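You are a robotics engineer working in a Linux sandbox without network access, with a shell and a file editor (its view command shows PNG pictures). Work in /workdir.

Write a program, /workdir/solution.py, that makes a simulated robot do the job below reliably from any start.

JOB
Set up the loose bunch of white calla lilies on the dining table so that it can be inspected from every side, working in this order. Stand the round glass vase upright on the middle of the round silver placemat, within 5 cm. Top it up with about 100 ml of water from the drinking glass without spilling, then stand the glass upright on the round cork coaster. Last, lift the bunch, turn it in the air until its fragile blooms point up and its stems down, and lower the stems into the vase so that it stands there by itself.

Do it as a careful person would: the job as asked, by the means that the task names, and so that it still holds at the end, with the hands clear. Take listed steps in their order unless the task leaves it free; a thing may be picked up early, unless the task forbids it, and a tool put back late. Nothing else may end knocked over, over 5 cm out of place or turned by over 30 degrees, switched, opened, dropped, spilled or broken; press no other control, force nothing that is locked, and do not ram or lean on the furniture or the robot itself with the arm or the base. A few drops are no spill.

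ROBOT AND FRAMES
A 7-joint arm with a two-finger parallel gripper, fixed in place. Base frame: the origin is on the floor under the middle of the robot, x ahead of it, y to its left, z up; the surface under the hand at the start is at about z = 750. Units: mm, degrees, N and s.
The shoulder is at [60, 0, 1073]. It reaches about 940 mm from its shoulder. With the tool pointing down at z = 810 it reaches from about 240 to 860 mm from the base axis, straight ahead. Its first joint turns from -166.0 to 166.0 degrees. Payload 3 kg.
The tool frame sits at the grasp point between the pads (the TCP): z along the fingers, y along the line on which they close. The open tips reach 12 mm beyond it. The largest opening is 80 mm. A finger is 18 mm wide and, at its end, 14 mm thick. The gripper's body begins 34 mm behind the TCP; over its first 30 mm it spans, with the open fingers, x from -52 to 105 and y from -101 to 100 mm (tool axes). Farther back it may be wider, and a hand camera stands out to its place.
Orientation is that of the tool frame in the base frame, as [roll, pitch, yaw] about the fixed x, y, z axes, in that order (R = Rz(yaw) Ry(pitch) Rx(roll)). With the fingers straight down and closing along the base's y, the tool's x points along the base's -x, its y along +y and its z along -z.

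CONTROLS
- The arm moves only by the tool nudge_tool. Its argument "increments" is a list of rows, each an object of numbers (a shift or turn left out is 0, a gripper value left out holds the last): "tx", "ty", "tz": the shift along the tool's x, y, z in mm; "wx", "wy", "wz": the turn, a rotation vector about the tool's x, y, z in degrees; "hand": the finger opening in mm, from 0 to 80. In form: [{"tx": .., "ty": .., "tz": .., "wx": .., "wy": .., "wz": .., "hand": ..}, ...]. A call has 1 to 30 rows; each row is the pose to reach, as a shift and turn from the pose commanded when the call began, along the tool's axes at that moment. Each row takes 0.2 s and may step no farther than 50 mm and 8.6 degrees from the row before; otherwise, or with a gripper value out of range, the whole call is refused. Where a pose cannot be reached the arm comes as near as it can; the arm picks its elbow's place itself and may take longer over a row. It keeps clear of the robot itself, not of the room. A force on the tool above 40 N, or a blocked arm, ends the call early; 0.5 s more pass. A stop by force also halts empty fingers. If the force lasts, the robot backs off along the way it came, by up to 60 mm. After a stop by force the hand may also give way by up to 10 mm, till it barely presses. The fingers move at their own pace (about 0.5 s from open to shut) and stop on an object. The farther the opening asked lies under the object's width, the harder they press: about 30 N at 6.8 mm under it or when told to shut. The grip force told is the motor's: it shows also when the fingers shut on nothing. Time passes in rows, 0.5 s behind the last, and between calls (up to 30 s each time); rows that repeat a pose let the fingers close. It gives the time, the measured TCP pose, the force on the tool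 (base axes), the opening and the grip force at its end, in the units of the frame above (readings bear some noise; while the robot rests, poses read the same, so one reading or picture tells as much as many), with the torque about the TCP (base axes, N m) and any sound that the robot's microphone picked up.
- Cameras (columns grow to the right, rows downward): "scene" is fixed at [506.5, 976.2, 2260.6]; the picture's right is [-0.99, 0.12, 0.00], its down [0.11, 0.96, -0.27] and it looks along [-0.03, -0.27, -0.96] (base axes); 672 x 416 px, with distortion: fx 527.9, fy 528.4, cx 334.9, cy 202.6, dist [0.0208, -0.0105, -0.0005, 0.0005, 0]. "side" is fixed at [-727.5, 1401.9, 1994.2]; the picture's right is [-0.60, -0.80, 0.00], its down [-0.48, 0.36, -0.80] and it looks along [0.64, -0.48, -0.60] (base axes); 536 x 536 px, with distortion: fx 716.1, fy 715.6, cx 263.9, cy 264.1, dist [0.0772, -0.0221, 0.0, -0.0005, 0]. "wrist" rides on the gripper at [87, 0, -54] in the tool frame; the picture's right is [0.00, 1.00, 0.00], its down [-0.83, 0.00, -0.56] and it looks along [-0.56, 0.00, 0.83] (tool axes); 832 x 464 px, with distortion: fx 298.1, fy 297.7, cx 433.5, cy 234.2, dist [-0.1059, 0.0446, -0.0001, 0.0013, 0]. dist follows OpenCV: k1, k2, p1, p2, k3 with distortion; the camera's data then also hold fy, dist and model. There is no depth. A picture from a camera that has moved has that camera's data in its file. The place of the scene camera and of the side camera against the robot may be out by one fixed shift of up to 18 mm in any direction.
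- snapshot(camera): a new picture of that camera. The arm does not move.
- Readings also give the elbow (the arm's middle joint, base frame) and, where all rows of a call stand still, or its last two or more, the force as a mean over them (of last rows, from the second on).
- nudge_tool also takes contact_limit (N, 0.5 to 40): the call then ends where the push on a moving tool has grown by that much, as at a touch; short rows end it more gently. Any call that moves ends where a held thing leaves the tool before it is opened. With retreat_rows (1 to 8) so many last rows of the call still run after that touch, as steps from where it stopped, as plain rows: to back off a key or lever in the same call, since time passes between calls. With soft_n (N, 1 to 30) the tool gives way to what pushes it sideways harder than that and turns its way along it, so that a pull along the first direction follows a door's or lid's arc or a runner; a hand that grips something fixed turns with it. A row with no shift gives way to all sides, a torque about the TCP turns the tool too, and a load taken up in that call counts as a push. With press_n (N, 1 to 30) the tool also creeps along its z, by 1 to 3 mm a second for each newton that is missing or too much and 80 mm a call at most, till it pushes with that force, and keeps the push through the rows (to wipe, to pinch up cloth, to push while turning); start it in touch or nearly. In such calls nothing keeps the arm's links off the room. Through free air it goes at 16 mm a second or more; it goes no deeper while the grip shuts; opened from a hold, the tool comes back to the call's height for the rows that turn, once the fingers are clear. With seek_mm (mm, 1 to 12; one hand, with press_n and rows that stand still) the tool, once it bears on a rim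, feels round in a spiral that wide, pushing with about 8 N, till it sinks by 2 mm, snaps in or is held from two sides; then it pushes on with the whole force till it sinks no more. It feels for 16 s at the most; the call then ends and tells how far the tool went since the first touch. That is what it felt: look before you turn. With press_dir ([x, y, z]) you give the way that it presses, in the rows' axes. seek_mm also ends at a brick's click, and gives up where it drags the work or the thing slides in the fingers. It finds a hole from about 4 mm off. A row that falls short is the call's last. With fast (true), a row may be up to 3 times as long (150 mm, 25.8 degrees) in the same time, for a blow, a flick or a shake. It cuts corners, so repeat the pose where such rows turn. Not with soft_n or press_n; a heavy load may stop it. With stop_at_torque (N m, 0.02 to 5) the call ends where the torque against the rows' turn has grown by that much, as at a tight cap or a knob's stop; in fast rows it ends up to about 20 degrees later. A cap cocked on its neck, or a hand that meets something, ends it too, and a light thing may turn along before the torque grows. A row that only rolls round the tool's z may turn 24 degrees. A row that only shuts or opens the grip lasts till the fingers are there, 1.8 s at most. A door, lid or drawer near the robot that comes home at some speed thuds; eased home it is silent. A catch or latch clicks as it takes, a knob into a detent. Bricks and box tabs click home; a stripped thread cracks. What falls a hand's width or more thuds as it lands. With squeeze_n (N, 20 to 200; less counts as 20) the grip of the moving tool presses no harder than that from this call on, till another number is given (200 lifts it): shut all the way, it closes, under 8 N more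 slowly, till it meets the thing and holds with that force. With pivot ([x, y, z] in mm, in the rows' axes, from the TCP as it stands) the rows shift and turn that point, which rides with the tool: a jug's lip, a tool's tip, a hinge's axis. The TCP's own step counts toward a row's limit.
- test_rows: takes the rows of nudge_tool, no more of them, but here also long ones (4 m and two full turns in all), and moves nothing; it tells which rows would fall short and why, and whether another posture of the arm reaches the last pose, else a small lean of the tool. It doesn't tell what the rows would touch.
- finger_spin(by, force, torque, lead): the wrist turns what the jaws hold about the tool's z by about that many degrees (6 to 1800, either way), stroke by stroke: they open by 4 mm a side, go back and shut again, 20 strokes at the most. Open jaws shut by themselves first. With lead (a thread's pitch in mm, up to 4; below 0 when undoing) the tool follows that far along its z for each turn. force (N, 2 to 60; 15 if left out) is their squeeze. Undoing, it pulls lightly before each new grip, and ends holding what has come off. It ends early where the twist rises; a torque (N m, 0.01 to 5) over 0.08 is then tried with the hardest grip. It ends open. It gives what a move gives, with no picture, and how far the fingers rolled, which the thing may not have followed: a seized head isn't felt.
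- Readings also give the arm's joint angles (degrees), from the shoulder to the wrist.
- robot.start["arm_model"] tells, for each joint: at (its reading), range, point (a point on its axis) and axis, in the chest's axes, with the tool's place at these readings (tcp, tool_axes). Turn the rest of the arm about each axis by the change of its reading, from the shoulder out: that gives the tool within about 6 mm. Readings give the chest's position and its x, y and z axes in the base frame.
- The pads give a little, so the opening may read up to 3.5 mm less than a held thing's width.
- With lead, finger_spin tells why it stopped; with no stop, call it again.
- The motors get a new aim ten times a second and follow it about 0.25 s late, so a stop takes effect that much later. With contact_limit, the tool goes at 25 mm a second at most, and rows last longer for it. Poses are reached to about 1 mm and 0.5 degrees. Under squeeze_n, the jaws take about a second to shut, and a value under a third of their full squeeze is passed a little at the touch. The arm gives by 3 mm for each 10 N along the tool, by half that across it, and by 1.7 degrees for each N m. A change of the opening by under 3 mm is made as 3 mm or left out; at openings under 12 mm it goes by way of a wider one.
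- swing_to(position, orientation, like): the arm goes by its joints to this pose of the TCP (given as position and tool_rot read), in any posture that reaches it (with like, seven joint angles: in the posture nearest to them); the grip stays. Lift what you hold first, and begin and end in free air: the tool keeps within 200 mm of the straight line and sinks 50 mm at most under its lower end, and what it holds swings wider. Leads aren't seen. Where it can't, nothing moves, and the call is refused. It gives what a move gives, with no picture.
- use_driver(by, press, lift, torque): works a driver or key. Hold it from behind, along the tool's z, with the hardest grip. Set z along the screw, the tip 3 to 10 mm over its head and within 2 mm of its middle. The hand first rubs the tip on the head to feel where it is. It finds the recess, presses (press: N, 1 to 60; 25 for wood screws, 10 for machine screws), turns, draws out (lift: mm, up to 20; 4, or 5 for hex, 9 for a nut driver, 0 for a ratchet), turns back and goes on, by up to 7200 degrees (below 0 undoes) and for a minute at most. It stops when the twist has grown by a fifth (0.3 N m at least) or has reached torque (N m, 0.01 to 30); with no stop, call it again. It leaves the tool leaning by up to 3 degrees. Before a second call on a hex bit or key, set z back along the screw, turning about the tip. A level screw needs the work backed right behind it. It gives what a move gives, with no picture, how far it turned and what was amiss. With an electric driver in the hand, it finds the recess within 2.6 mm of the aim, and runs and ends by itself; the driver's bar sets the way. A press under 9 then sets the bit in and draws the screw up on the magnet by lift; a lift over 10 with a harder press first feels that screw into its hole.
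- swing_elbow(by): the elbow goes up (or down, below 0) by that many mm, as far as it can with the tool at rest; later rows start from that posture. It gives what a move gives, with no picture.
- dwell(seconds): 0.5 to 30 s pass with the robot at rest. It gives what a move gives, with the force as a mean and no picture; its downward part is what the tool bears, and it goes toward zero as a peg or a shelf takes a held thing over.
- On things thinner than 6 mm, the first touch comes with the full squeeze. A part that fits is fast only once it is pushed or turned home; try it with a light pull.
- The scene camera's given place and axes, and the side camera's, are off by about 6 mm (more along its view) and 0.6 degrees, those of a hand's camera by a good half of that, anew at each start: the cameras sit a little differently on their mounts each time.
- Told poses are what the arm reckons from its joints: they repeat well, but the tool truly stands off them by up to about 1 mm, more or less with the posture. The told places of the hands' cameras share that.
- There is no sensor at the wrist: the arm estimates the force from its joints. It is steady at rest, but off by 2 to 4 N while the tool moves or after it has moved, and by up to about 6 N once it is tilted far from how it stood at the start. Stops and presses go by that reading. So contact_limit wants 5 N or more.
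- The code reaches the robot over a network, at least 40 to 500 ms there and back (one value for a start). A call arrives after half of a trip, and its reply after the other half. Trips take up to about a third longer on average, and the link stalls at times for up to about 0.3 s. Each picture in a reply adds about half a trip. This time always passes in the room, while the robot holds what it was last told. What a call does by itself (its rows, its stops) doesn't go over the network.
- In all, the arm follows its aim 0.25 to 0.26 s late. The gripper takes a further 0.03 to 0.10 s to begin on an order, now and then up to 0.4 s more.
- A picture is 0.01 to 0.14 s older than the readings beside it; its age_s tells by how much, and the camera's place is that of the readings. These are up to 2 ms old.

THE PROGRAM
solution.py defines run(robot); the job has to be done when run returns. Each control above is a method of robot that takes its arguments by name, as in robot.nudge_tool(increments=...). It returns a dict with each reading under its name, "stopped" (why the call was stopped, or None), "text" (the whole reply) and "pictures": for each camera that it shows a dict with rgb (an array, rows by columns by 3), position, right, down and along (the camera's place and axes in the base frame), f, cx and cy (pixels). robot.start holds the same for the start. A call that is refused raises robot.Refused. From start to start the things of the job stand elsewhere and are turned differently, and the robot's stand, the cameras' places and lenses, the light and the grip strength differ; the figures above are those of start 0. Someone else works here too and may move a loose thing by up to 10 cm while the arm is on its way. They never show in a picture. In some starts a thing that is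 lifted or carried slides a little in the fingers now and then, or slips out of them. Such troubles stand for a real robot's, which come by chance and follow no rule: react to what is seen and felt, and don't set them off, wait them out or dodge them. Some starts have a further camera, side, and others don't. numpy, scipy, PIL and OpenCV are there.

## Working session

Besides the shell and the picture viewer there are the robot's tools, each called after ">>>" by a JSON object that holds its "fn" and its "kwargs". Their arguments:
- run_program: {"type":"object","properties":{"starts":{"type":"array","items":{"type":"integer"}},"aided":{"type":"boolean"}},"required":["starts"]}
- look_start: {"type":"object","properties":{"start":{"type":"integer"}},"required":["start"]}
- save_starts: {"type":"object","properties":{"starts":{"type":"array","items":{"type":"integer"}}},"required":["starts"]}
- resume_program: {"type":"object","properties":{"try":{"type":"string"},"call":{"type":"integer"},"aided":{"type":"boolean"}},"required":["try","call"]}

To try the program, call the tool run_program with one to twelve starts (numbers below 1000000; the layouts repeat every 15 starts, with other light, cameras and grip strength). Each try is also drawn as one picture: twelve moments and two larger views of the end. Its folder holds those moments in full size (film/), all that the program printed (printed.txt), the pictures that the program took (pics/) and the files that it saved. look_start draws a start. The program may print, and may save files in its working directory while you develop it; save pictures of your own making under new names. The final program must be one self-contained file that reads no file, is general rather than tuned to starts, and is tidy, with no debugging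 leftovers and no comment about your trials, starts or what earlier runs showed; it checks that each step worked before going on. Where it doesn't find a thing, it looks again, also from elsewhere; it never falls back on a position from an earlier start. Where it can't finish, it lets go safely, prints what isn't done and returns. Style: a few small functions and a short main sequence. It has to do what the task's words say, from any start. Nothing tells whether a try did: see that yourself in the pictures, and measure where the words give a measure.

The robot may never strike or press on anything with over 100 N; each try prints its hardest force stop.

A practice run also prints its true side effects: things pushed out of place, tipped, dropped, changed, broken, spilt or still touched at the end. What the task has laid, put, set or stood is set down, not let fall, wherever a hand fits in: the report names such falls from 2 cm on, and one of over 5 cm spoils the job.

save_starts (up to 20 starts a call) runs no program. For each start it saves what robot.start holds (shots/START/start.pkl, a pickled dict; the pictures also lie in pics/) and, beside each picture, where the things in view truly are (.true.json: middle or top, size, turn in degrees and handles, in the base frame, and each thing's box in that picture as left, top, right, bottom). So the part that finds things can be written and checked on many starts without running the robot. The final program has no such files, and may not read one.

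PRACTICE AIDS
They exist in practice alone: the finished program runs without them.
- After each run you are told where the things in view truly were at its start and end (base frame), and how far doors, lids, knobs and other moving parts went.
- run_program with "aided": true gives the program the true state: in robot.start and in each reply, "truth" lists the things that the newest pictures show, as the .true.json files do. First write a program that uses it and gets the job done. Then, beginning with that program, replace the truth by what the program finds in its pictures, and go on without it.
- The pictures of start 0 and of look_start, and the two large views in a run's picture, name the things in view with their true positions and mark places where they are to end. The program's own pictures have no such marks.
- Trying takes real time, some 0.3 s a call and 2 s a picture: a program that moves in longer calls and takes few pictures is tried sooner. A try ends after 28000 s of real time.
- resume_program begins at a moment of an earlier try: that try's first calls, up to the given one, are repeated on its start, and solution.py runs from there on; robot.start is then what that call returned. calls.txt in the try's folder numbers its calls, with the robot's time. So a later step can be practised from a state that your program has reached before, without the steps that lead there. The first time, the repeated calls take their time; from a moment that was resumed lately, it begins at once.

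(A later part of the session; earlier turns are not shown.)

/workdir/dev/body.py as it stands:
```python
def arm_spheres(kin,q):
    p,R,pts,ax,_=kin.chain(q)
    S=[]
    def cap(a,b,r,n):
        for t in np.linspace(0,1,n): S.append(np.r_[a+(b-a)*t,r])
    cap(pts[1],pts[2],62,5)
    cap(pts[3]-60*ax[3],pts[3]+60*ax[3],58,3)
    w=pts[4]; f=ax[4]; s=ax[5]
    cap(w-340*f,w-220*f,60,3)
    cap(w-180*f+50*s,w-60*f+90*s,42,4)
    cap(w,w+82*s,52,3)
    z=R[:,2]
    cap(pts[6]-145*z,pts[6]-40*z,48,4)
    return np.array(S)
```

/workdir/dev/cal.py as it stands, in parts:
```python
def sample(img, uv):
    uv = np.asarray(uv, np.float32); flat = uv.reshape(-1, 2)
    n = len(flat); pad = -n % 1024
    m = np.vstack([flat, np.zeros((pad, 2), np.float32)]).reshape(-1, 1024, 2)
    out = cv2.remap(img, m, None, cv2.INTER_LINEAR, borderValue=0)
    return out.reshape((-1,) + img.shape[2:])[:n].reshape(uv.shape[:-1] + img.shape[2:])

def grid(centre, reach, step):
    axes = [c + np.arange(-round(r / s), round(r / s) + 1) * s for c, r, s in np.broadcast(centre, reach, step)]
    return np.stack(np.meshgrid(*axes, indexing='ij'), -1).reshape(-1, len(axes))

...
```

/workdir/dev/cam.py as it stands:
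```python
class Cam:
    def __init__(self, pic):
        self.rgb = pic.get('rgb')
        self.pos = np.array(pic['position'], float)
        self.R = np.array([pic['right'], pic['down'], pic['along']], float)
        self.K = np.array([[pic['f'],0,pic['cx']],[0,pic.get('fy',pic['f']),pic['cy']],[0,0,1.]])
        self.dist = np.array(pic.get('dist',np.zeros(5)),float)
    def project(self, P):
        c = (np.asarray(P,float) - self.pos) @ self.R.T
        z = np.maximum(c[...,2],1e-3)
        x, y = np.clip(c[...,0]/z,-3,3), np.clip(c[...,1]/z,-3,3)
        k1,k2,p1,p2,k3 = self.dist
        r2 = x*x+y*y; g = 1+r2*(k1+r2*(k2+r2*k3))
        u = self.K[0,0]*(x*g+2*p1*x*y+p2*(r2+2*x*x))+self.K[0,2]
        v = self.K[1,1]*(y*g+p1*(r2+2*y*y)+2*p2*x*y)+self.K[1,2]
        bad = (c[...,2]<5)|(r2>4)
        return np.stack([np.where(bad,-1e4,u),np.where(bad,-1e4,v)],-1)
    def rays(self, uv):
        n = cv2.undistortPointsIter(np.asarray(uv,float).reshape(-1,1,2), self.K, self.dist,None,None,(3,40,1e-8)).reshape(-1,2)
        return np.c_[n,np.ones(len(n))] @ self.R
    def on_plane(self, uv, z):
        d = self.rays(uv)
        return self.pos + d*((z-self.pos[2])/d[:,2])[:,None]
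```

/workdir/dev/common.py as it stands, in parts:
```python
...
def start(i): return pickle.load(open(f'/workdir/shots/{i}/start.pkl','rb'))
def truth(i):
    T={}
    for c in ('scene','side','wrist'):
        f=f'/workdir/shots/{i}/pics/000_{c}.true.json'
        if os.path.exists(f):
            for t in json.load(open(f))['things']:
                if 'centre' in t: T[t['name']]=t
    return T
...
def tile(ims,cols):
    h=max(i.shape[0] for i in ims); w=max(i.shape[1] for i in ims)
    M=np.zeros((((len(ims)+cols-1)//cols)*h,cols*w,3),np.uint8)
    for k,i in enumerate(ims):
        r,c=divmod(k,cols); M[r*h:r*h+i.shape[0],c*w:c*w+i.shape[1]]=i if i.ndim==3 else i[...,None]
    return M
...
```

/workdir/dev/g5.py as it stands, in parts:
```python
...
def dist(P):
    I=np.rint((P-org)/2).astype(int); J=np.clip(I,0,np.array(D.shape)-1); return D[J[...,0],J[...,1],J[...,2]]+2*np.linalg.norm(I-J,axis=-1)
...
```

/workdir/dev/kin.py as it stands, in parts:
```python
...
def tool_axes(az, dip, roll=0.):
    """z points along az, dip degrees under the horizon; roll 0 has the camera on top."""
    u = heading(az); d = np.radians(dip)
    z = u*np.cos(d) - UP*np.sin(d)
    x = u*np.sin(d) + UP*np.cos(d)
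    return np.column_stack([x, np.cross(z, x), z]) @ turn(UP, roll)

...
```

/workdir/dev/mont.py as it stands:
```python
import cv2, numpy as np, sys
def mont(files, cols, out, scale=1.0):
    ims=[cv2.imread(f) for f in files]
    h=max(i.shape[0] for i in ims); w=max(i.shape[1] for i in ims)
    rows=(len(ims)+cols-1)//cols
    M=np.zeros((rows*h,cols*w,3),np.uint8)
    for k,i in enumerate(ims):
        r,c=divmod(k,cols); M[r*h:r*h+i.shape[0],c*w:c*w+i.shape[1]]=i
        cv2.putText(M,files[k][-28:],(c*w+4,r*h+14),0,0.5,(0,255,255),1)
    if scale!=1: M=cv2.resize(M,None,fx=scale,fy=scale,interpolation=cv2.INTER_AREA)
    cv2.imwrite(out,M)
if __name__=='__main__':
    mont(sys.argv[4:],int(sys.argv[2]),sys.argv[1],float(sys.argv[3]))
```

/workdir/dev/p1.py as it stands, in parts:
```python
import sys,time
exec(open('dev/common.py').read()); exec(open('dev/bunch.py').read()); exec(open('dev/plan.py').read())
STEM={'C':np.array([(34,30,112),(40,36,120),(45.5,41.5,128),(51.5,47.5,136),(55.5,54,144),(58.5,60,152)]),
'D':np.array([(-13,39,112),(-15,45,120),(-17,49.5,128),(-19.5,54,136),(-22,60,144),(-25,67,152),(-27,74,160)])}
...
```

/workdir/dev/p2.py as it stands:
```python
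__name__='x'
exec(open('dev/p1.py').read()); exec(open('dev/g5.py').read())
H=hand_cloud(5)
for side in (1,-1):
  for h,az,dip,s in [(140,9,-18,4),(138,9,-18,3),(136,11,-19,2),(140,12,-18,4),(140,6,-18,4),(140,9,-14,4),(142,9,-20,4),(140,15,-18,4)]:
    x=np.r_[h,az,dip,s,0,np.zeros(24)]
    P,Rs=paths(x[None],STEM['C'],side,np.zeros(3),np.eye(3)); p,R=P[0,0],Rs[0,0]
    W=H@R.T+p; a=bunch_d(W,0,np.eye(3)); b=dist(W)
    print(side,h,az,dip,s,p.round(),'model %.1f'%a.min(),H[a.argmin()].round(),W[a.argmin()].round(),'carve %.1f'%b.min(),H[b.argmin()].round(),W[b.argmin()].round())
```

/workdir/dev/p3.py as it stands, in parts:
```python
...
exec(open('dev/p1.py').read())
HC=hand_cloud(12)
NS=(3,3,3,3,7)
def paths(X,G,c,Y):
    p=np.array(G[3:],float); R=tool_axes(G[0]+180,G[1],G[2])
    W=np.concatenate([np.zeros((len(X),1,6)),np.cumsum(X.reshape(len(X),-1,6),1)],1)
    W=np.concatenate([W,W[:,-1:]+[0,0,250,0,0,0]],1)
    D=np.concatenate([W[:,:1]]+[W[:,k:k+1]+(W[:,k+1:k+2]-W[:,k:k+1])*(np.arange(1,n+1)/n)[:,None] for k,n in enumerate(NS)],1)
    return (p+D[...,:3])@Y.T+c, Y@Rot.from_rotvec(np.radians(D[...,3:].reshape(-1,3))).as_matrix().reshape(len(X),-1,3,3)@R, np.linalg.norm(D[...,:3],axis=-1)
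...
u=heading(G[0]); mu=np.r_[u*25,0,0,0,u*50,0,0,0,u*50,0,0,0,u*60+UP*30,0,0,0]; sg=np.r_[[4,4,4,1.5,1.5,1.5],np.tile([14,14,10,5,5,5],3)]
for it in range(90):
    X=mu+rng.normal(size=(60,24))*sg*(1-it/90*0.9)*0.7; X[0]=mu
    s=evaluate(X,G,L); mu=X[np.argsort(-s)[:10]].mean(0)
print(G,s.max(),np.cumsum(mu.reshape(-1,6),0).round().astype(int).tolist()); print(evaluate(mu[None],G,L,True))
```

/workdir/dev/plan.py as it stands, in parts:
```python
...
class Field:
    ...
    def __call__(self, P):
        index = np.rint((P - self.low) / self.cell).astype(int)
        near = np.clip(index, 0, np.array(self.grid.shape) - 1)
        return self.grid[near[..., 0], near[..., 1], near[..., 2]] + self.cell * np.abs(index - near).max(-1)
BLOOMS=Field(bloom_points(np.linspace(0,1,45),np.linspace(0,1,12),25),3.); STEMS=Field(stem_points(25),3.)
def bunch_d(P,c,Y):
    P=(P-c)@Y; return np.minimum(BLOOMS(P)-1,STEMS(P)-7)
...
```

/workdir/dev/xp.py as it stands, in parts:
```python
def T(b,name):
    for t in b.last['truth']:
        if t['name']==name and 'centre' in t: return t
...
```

View /workdir/dev/m.png

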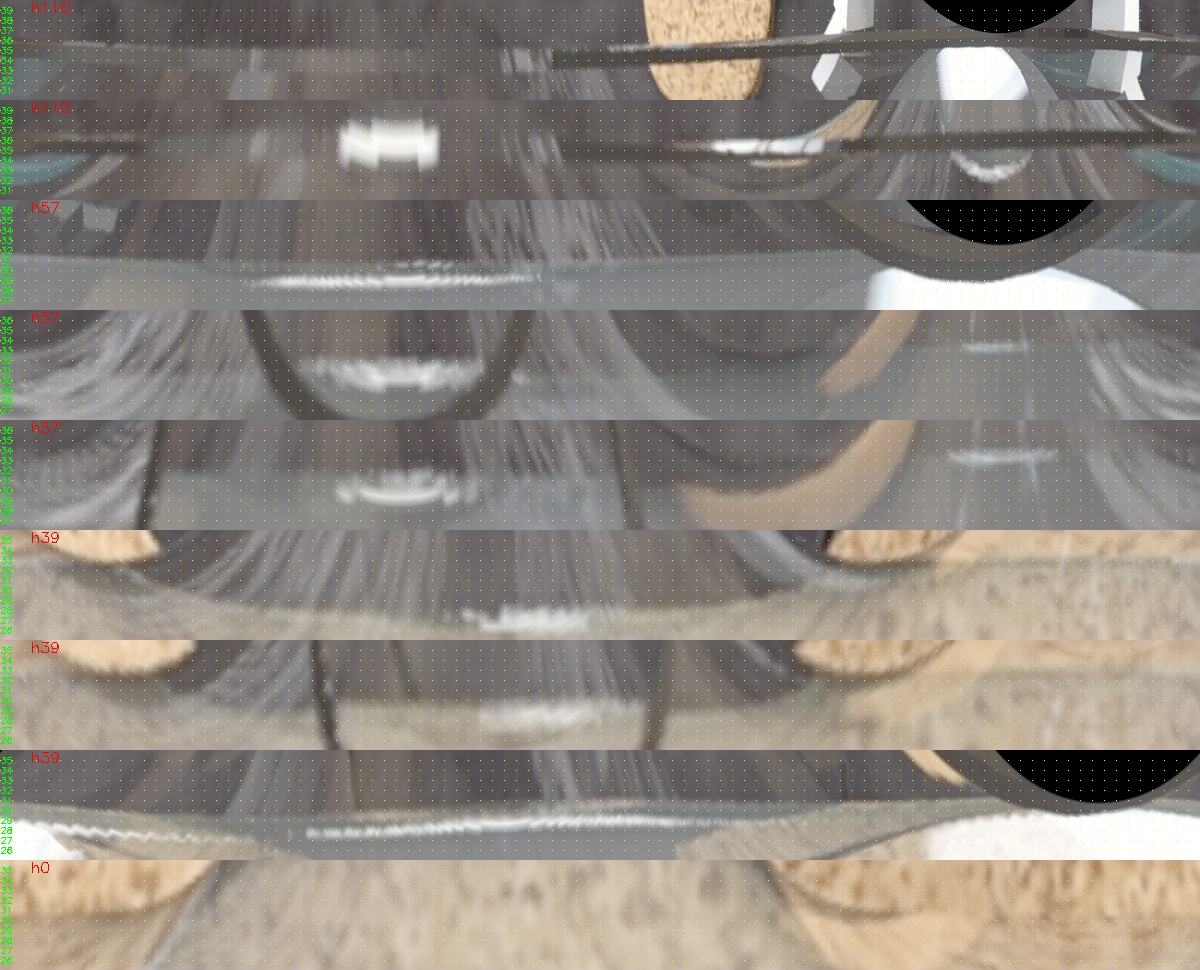

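View /workdir/dev/m2.png

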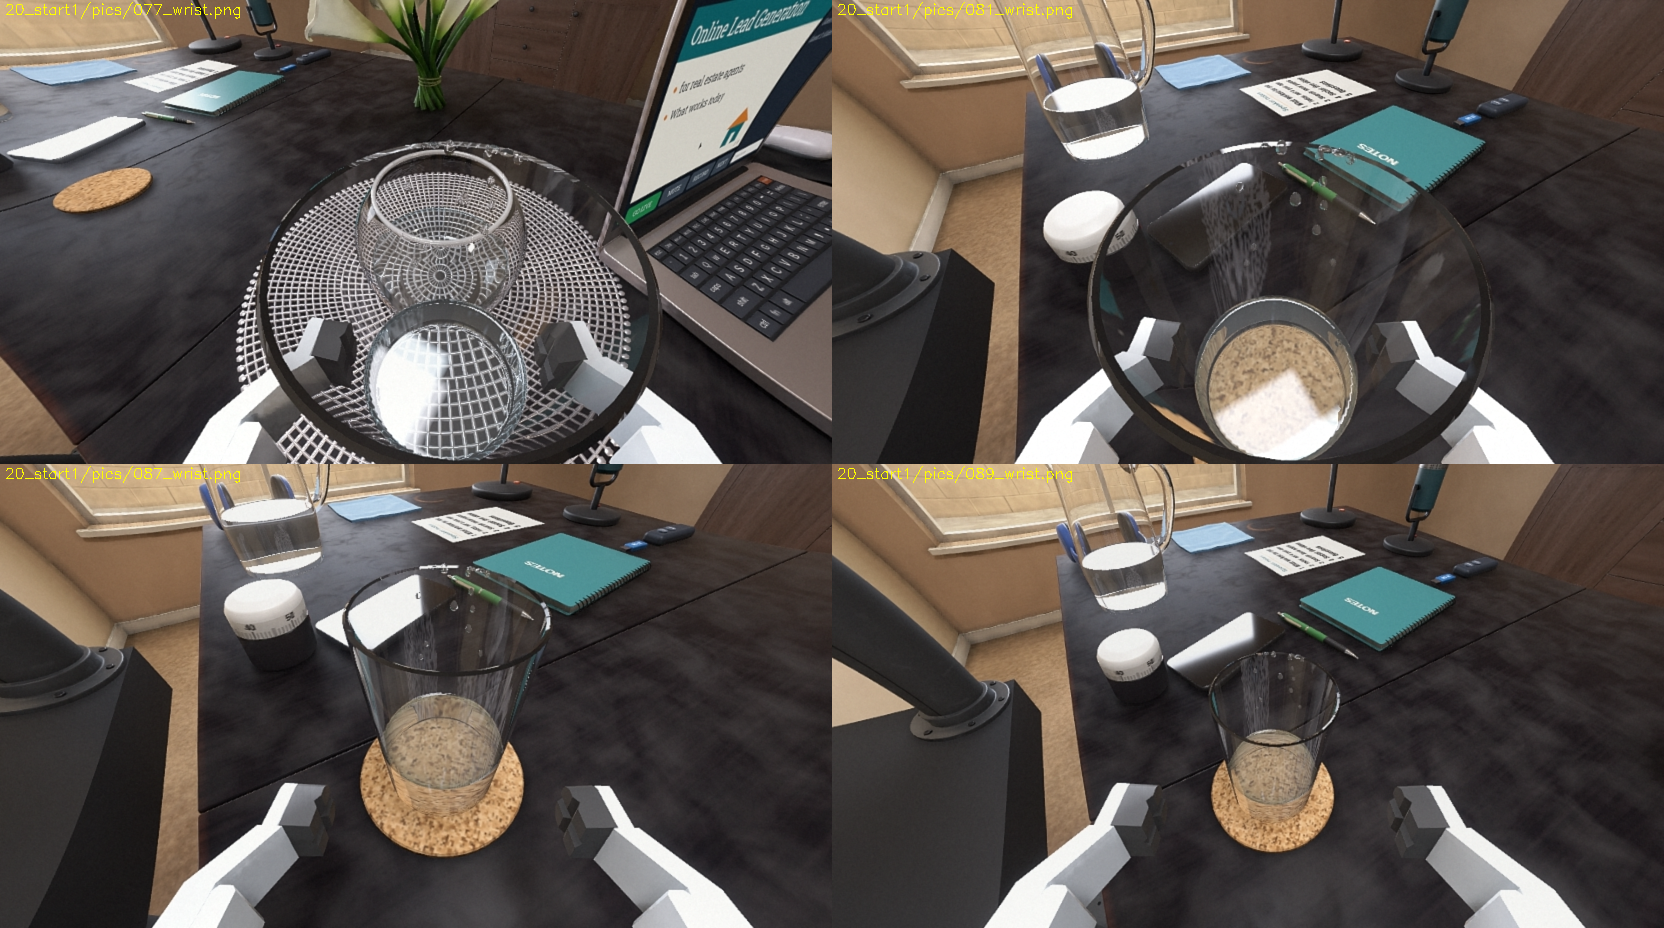

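```bash
cd /workdir; cat > dev/t.py <<'EOF'
exec(open('dev/common.py').read())
for i in range(15):
    s=start(i); print(i,s['chest position'],s['position'],s['tool_rot'],np.round(s['joint angles']),np.round(s['pictures']['scene']['position']),round(s['pictures']['wrist']['f']),s['pictures']['wrist']['rgb'].shape)
for i in (12,5):
  for n,t in truth(i).items(): print(i,n,t['centre'],t['size'],t.get('foot_top_z'))
for fl in (4,6,8,10,12):
    out=[]
    for tilt in (56,60,65,69.6,75,78,80,82,85):
        X=grid([0,0,55],[35,35,55],[.5,.5,1]); X[:,2]+=.5; X=X[(np.hypot(X[:,0],X[:,1])<29.6+.041*X[:,2])&(X[:,2]>fl)&(X[:,2]<110)]
        v=((X[:,2]-110)+(34.1-X[:,0])*np.tan(np.radians(tilt))<0).sum(); out.append((round(v/4000),float(np.sort(X[:,2])[v])))
    print(fl,out)
EOF
python3 dev/t.py
```

```text
0 [0.1, 0.2, 1073.0] [431.9, 294.3, 1128.2] [180.0, 0.0, -180.0] [ 37. -15.   2. 126.   0.  68.  38.] [ 506.  976. 2261.] 298 (464, 832, 3)
1 [0.0, -0.0, 1073.2] [330.7, 426.4, 1152.6] [-180.0, 0.1, -179.9] [ 56. -10.   1. 118.   0.  72.  57.] [ 505.  941. 2292.] 298 (464, 832, 3)
2 [0.1, -0.2, 1073.1] [137.1, 540.7, 1130.9] [179.9, 0.0, 180.0] [ 80.  -2.   2. 113.   0.  70.  82.] [ 441.  302. 1901.] 298 (464, 832, 3)
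3 [-0.2, 0.0, 1072.8] [328.9, 223.2, 1154.1] [-180.0, 0.0, 180.0] [ 43. -38.  -2. 142.  -2.  76.  41.] [ 654. 1075. 2263.] 298 (464, 832, 3)
4 [0.2, 0.0, 1073.1] [65.3, 379.3, 1098.1] [-179.9, 0.0, 180.0] [ 71. -32.  16. 145.   9.  67.  81.] [ 435.  469. 1946.] 298 (464, 832, 3)
5 [-0.0, -0.0, 1073.0] [276.4, -416.6, 1114.4] [-180.0, 0.0, 180.0] [-60. -15.  -2. 129.  -1.  66. -62.] [1150. -426. 2220.] 298 (464, 832, 3)
6 [0.2, -0.1, 1072.9] [339.7, 445.2, 1091.5] [180.0, 0.0, 180.0] [ 58.  -5.   0. 121.   0.  64.  58.] [ 207.  932. 1877.] 298 (464, 832, 3)
7 [0.1, -0.2, 1073.1] [150.7, 501.6, 1107.6] [-180.0, 0.0, 180.0] [ 79.  -8.   1. 122.   0.  66.  80.] [ 762.  801. 2241.] 298 (464, 832, 3)
8 [0.1, 0.1, 1073.1] [94.6, 372.5, 1167.8] [-180.0, 0.0, 180.0] [ 75. -34.   8. 137.   4.  77.  80.] [ 492.  623. 1965.] 298 (464, 832, 3)
9 [0.2, -0.1, 1073.0] [-103.0, 474.1, 1151.6] [-180.0, 0.0, -180.0] [ 74. -13.  32. 119.   7.  72. 103.] [ 452.  807. 1992.] 298 (464, 832, 3)
10 [-0.1, -0.1, 1073.0] [386.6, -39.0, 1175.4] [180.0, 0.1, -180.0] [ -0. -42.  -5. 141.  -3.  81.  -3.] [ 856. -569. 2274.] 298 (464, 832, 3)
11 [-0.2, -0.1, 1073.1] [90.6, 517.2, 1196.0] [180.0, 0.0, -180.0] [ 70.  -8.  16. 109.   2.  79.  85.] [ 506.  902. 1938.] 298 (464, 832, 3)
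12 [0.0, 0.1, 1073.1] [380.1, -127.5, 1102.4] [180.0, 0.0, 180.0] [-21. -38.  -1. 150.  -0.  69. -21.] [ 926.  351. 1934.] 298 (464, 832, 3)
13 [0.1, -0.0, 1073.1] [333.2, 244.1, 1130.3] [-180.0, -0.1, 179.8] [ 54. -35. -10. 143.  -6.  72.  48.] [ 690. 1079. 2223.] 298 (464, 832, 3)
14 [0.1, -0.0, 1072.6] [353.4, 395.8, 1139.3] [180.0, 0.0, 180.0] [ 53. -12.   0. 122.   0.  70.  54.] [ 467.  919. 1912.] 298 (464, 832, 3)
12 glass vase [750.0, 160.0, 805.0] [151.0, 151.0, 109.0] [750.0, 859.0]
12 round placemat [766.0, 466.0, 751.0] [386.0, 386.0, 2.0] [750.0, 752.0]
12 drinking glass [944.0, -27.0, 805.0] [72.0, 70.0, 110.0] [750.0, 860.0]
12 cork coaster [828.0, -59.0, 753.0] [100.0, 100.0, 6.0] [750.0, 756.0]
12 calla lily bunch [408.0, 249.0, 903.0] [415.0, 293.0, 311.0] [747.0, 1058.0]Traceback (most recent call last):
  File "/workdir/dev/t.py", line 5, in <module>
    for n,t in truth(i).items(): print(i,n,t['centre'],t['size'],t.get('foot_top_z'))
                                                       ~^^^^^^^^
KeyError: 'size'
```

```bash
cd /workdir; sed -i "2,3d" dev/t.py; sed -i "s/t\['size'\]/t.get('size')/; s/(12,5)/(12,)/" dev/t.py; python3 dev/t.py; python3 dev/mont.py dev/m.png 2 1 shots/12/pics/000_side.png shots/12/pics/000_wrist.png
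cat >> dev/p2.py <<'EOF'
print()
for n,side,h,az,dip,s in [('D',-1,139,88,-11,3),('D',-1,136,92,-13,3),('D',1,138,91,-18,3),('C',-1,135,52,-12,3)]:
    P,Rs=paths(np.r_[h,az,dip,s,0,np.zeros(24)][None],STEM[n],side,np.zeros(3),np.eye(3)); p,R=P[0,0],Rs[0,0]
    D0=tool_axes(az+180,dip).T@R; W=H@R.T+p
    print(n,[az,dip,round(np.degrees(np.arctan2(D0[1,0],D0[0,0]))),*p.round().astype(int).tolist()],bunch_d(W,0,np.eye(3)).min(),dist(W).min())
EOF
python3 dev/p2.py | tail -4
```

```text
12 glass vase [750.0, 160.0, 805.0] [151.0, 151.0, 109.0] [750.0, 859.0]
12 round placemat [766.0, 466.0, 751.0] [386.0, 386.0, 2.0] [750.0, 752.0]
12 drinking glass [944.0, -27.0, 805.0] [72.0, 70.0, 110.0] [750.0, 860.0]
12 cork coaster [828.0, -59.0, 753.0] [100.0, 100.0, 6.0] [750.0, 756.0]
12 calla lily bunch [408.0, 249.0, 903.0] [415.0, 293.0, 311.0] [747.0, 1058.0]
12 microphone head [320.0, -350.0, 892.0] None None
12 clicker next button [330.0, -200.0, 768.0] None None
12 clicker back button [306.0, -200.0, 768.0] None None
12 USB stick [400.0, -200.0, 754.0] [54.0, 17.0, 8.0] [750.0, 758.0]
12 slide clicker [300.0, -200.0, 759.0] [105.0, 34.0, 18.0] [750.0, 768.0]
12 notebook [570.0, -190.0, 756.0] [155.0, 210.0, 13.0] [750.0, 763.0]
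12 desk microphone [320.0, -350.0, 813.0] [110.0, 110.0, 125.0] [750.0, 875.0]
12 microphone mute button [286.0, -370.0, 767.0] None None
4 [(171, 60.5), (146, 52.5), (111, 41.5), (80, 31.5), (48, 20.5), (32, 15.5), (23, 12.5), (15, 9.5), (5, 5.5)]
6 [(165, 60.5), (140, 52.5), (106, 42.5), (77, 32.5), (46, 22.5), (31, 16.5), (22, 13.5), (14, 10.5), (5, 7.5)]
8 [(160, 60.5), (135, 53.5), (102, 42.5), (73, 33.5), (44, 23.5), (29, 18.5), (21, 15.5), (13, 12.5), (4, 9.5)]
10 [(154, 60.5), (129, 53.5), (97, 42.5), (70, 34.5), (42, 24.5), (28, 19.5), (20, 16.5), (13, 14.5), (4, 11.5)]
12 [(149, 60.5), (124, 53.5), (93, 43.5), (67, 34.5), (40, 25.5), (27, 21.5), (19, 18.5), (12, 16.5), (4, 13.5)]
D [88, -11, -163, -20, 59, 138] 5.0 4.65625
D [92, -13, -166, -20, 57, 135] 6.3484697341918945 6.484375
D [91, -18, 14, -20, 58, 137] 2.0 1.828125
C [52, -12, 178, 53, 49, 134] 3.242640495300293 1.828125
```

View /workdir/dev/m.png

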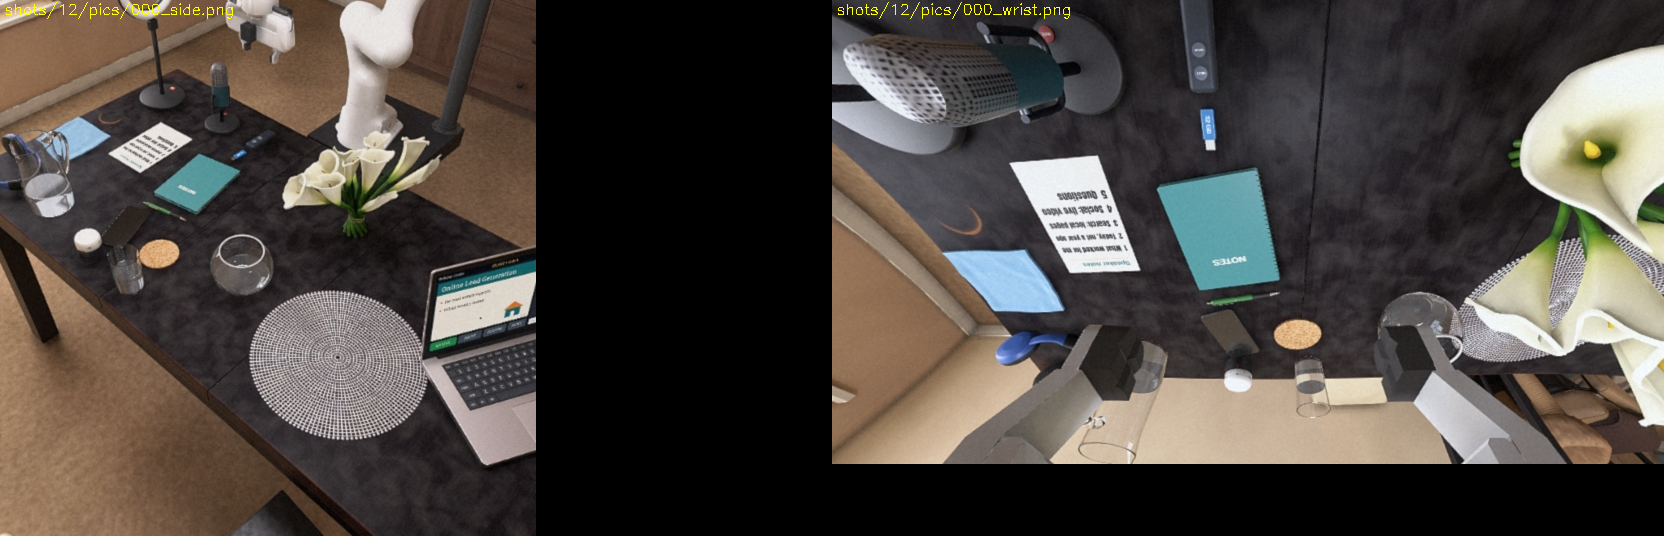

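```bash
cd /workdir; python3 - <<'EOF'
s=open('dev/plan.py').read()
s=s.replace("""        index = np.rint((P - self.low) / self.cell).astype(int)
        near = np.clip(index, 0, np.array(self.grid.shape) - 1)
        return self.grid[near[..., 0], near[..., 1], near[..., 2]] + self.cell * np.abs(index - near).max(-1)""",
"""        index = (P - self.low) / self.cell
        near = np.clip(index, 0, np.array(self.grid.shape) - 1)
        return ndimage.map_coordinates(self.grid, np.moveaxis(near, -1, 0), order=1) + self.cell * np.abs(index - near).max(-1)""")
open('dev/plan.py','w').write(s)
EOF
sed -i 's/range(90)/range(60)/; s/it\/90/it\/60/; s/size=(60,24)/size=(40,24)/; s/\[:10\]\].mean/[:8]].mean/; s/hand_cloud(12)/hand_cloud(14)/' dev/p3.py
(python3 dev/p3.py 12 "[92,-13,-166,-20,57,135]" "[0,0,0,85,-43,136,-185]" > /tmp/a.txt; python3 dev/p3.py 5 "[52,-12,178,53,49,134]" "[0,0,0,54,129,110,-125]" >> /tmp/a.txt ) &  (python3 dev/p3.py 1,5 "[11,-19,29,56,52,135]" "[0,0,0,60,130,66,60]" > /tmp/b.txt;python3 dev/p3.py 12 "[92,-19,14,-20,57,135]" "[0,0,0,89,-25,120,-35]" >> /tmp/b.txt); wait; cat /tmp/a.txt /tmp/b.txt
```

```text
[92, -13, -166, -20, 57, 135] 2.3915062825667643 [[-2, 51, 5, 14, -4, 0], [-2, 86, 4, 20, -9, 2], [-2, 109, 4, 29, -12, 2], [-2, 148, 4, 30, -12, 2]]
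hb [8, 11, 17, 25, 33, 41, 49, 52, 56, 59, 72, 84, 96, 89, 84, 83, 87, 97, 111, 133] hv 10 fb [ 5.  5. 11. 19. 28. 35. 43.]
   ab 20 av [249. 254. 262. 272. 280. 287. 293.] at [ 30.  74.  99. 108. 123. 131. 132.] lim 9 E 0.0 q [  54.   57.    8.   87.  -47.  135. -187.]
[52, -12, 178, 53, 49, 134] 2.11689964031509 [[30, 45, 1, 13, -10, 1], [48, 71, 1, 17, -11, 1], [59, 104, 1, 19, -11, 0], [62, 128, 2, 19, -11, -1]]
hb [3, 7, 13, 24, 33, 41, 50, 60, 70, 81, 88, 95, 102, 91, 86, 84, 90, 101, 122, 130] hv 9 fb [ 3.  5. 13. 22. 29. 34. 40.]
   ab 63 av [13. 25. 39. 43. 44. 45. 43.] at [ 34.  83. 102. 108. 112. 113. 113.] lim 16 E 0.0 q [ -26.   78.  -25.   54.  123.  108. -127.]
[11, -19, 29, 56, 52, 135] 1.3902003868399608 [[17, 3, 3, -4, -6, -4], [91, 16, 13, -6, -17, -4], [134, -11, 25, -4, -22, -7], [188, -10, 59, -4, -23, -12]]
hb [2, 2, 3, 3, 10, 16, 26, 28, 37, 48, 55, 63, 75, 74, 77, 85, 98, 113, 136, 154] hv 19 fb [ 3.  4.  4.  6. 19. 29. 43.]
   ab 88 av [  9.  15.  18.  30.  62.  87. 112.] at [  5.  22.  50.  87. 109. 130. 155.] lim 19 E 0.0 q [ 64.  80.  -6.  46. 144.  68.  65.]
   ab 88 av [  9.  13.  18.  30.  62.  87. 112.] at [  5.  22.  50.  87. 109. 130. 155.] lim 23 E 0.0 q [-73.  76.  53.  88. 102.  55.  35.]
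[92, -19, 14, -20, 57, 135] 4.017497727660666 [[0, 41, -16, 9, 2, 0], [-1, 91, -17, 14, 3, 7], [-2, 121, -17, 17, 3, 7], [-2, 162, -17, 18, 4, 8]]
hb [3, 12, 20, 29, 42, 55, 67, 75, 83, 91, 104, 117, 130, 123, 108, 101, 99, 99, 105, 119] hv 39 fb [ 5.  6. 13. 25. 38. 49. 58.]
   ab 53 av [248. 250. 259. 275. 282. 289. 299.] at [ 5. 21. 36. 45. 51. 52. 45.] lim 12 E 0.0 q [ 95.  72. -42.  89. -25. 120. -35.]
```

```bash
cd /workdir; cat > dev/t.py <<'EOF'
exec(open('dev/common.py').read())
ims=[]
for i in range(15):
    s=start(i)
    for n in ('scene','side'):
        c=Cam(s['pictures'][n]); P=grid([0,0,750],[450,450,0],[4,4,1]).reshape(225,225,3)[::-1,::-1]
        im=sample(c.rgb[...,::-1].copy(),c.project(P)); im=(255*(im/255.)**.6).astype('u1')
        for k in range(12,225,25): im[k,::3]=im[::3,k]=(0,255,255) if k!=112 else (0,0,255)
        cv2.putText(im,str(i),(2,14),0,.5,(0,255,0)); ims.append(im)
cv2.imwrite('dev/m.png',tile(ims,6))
EOF
python3 dev/t.py
```

```text
(no output)
```

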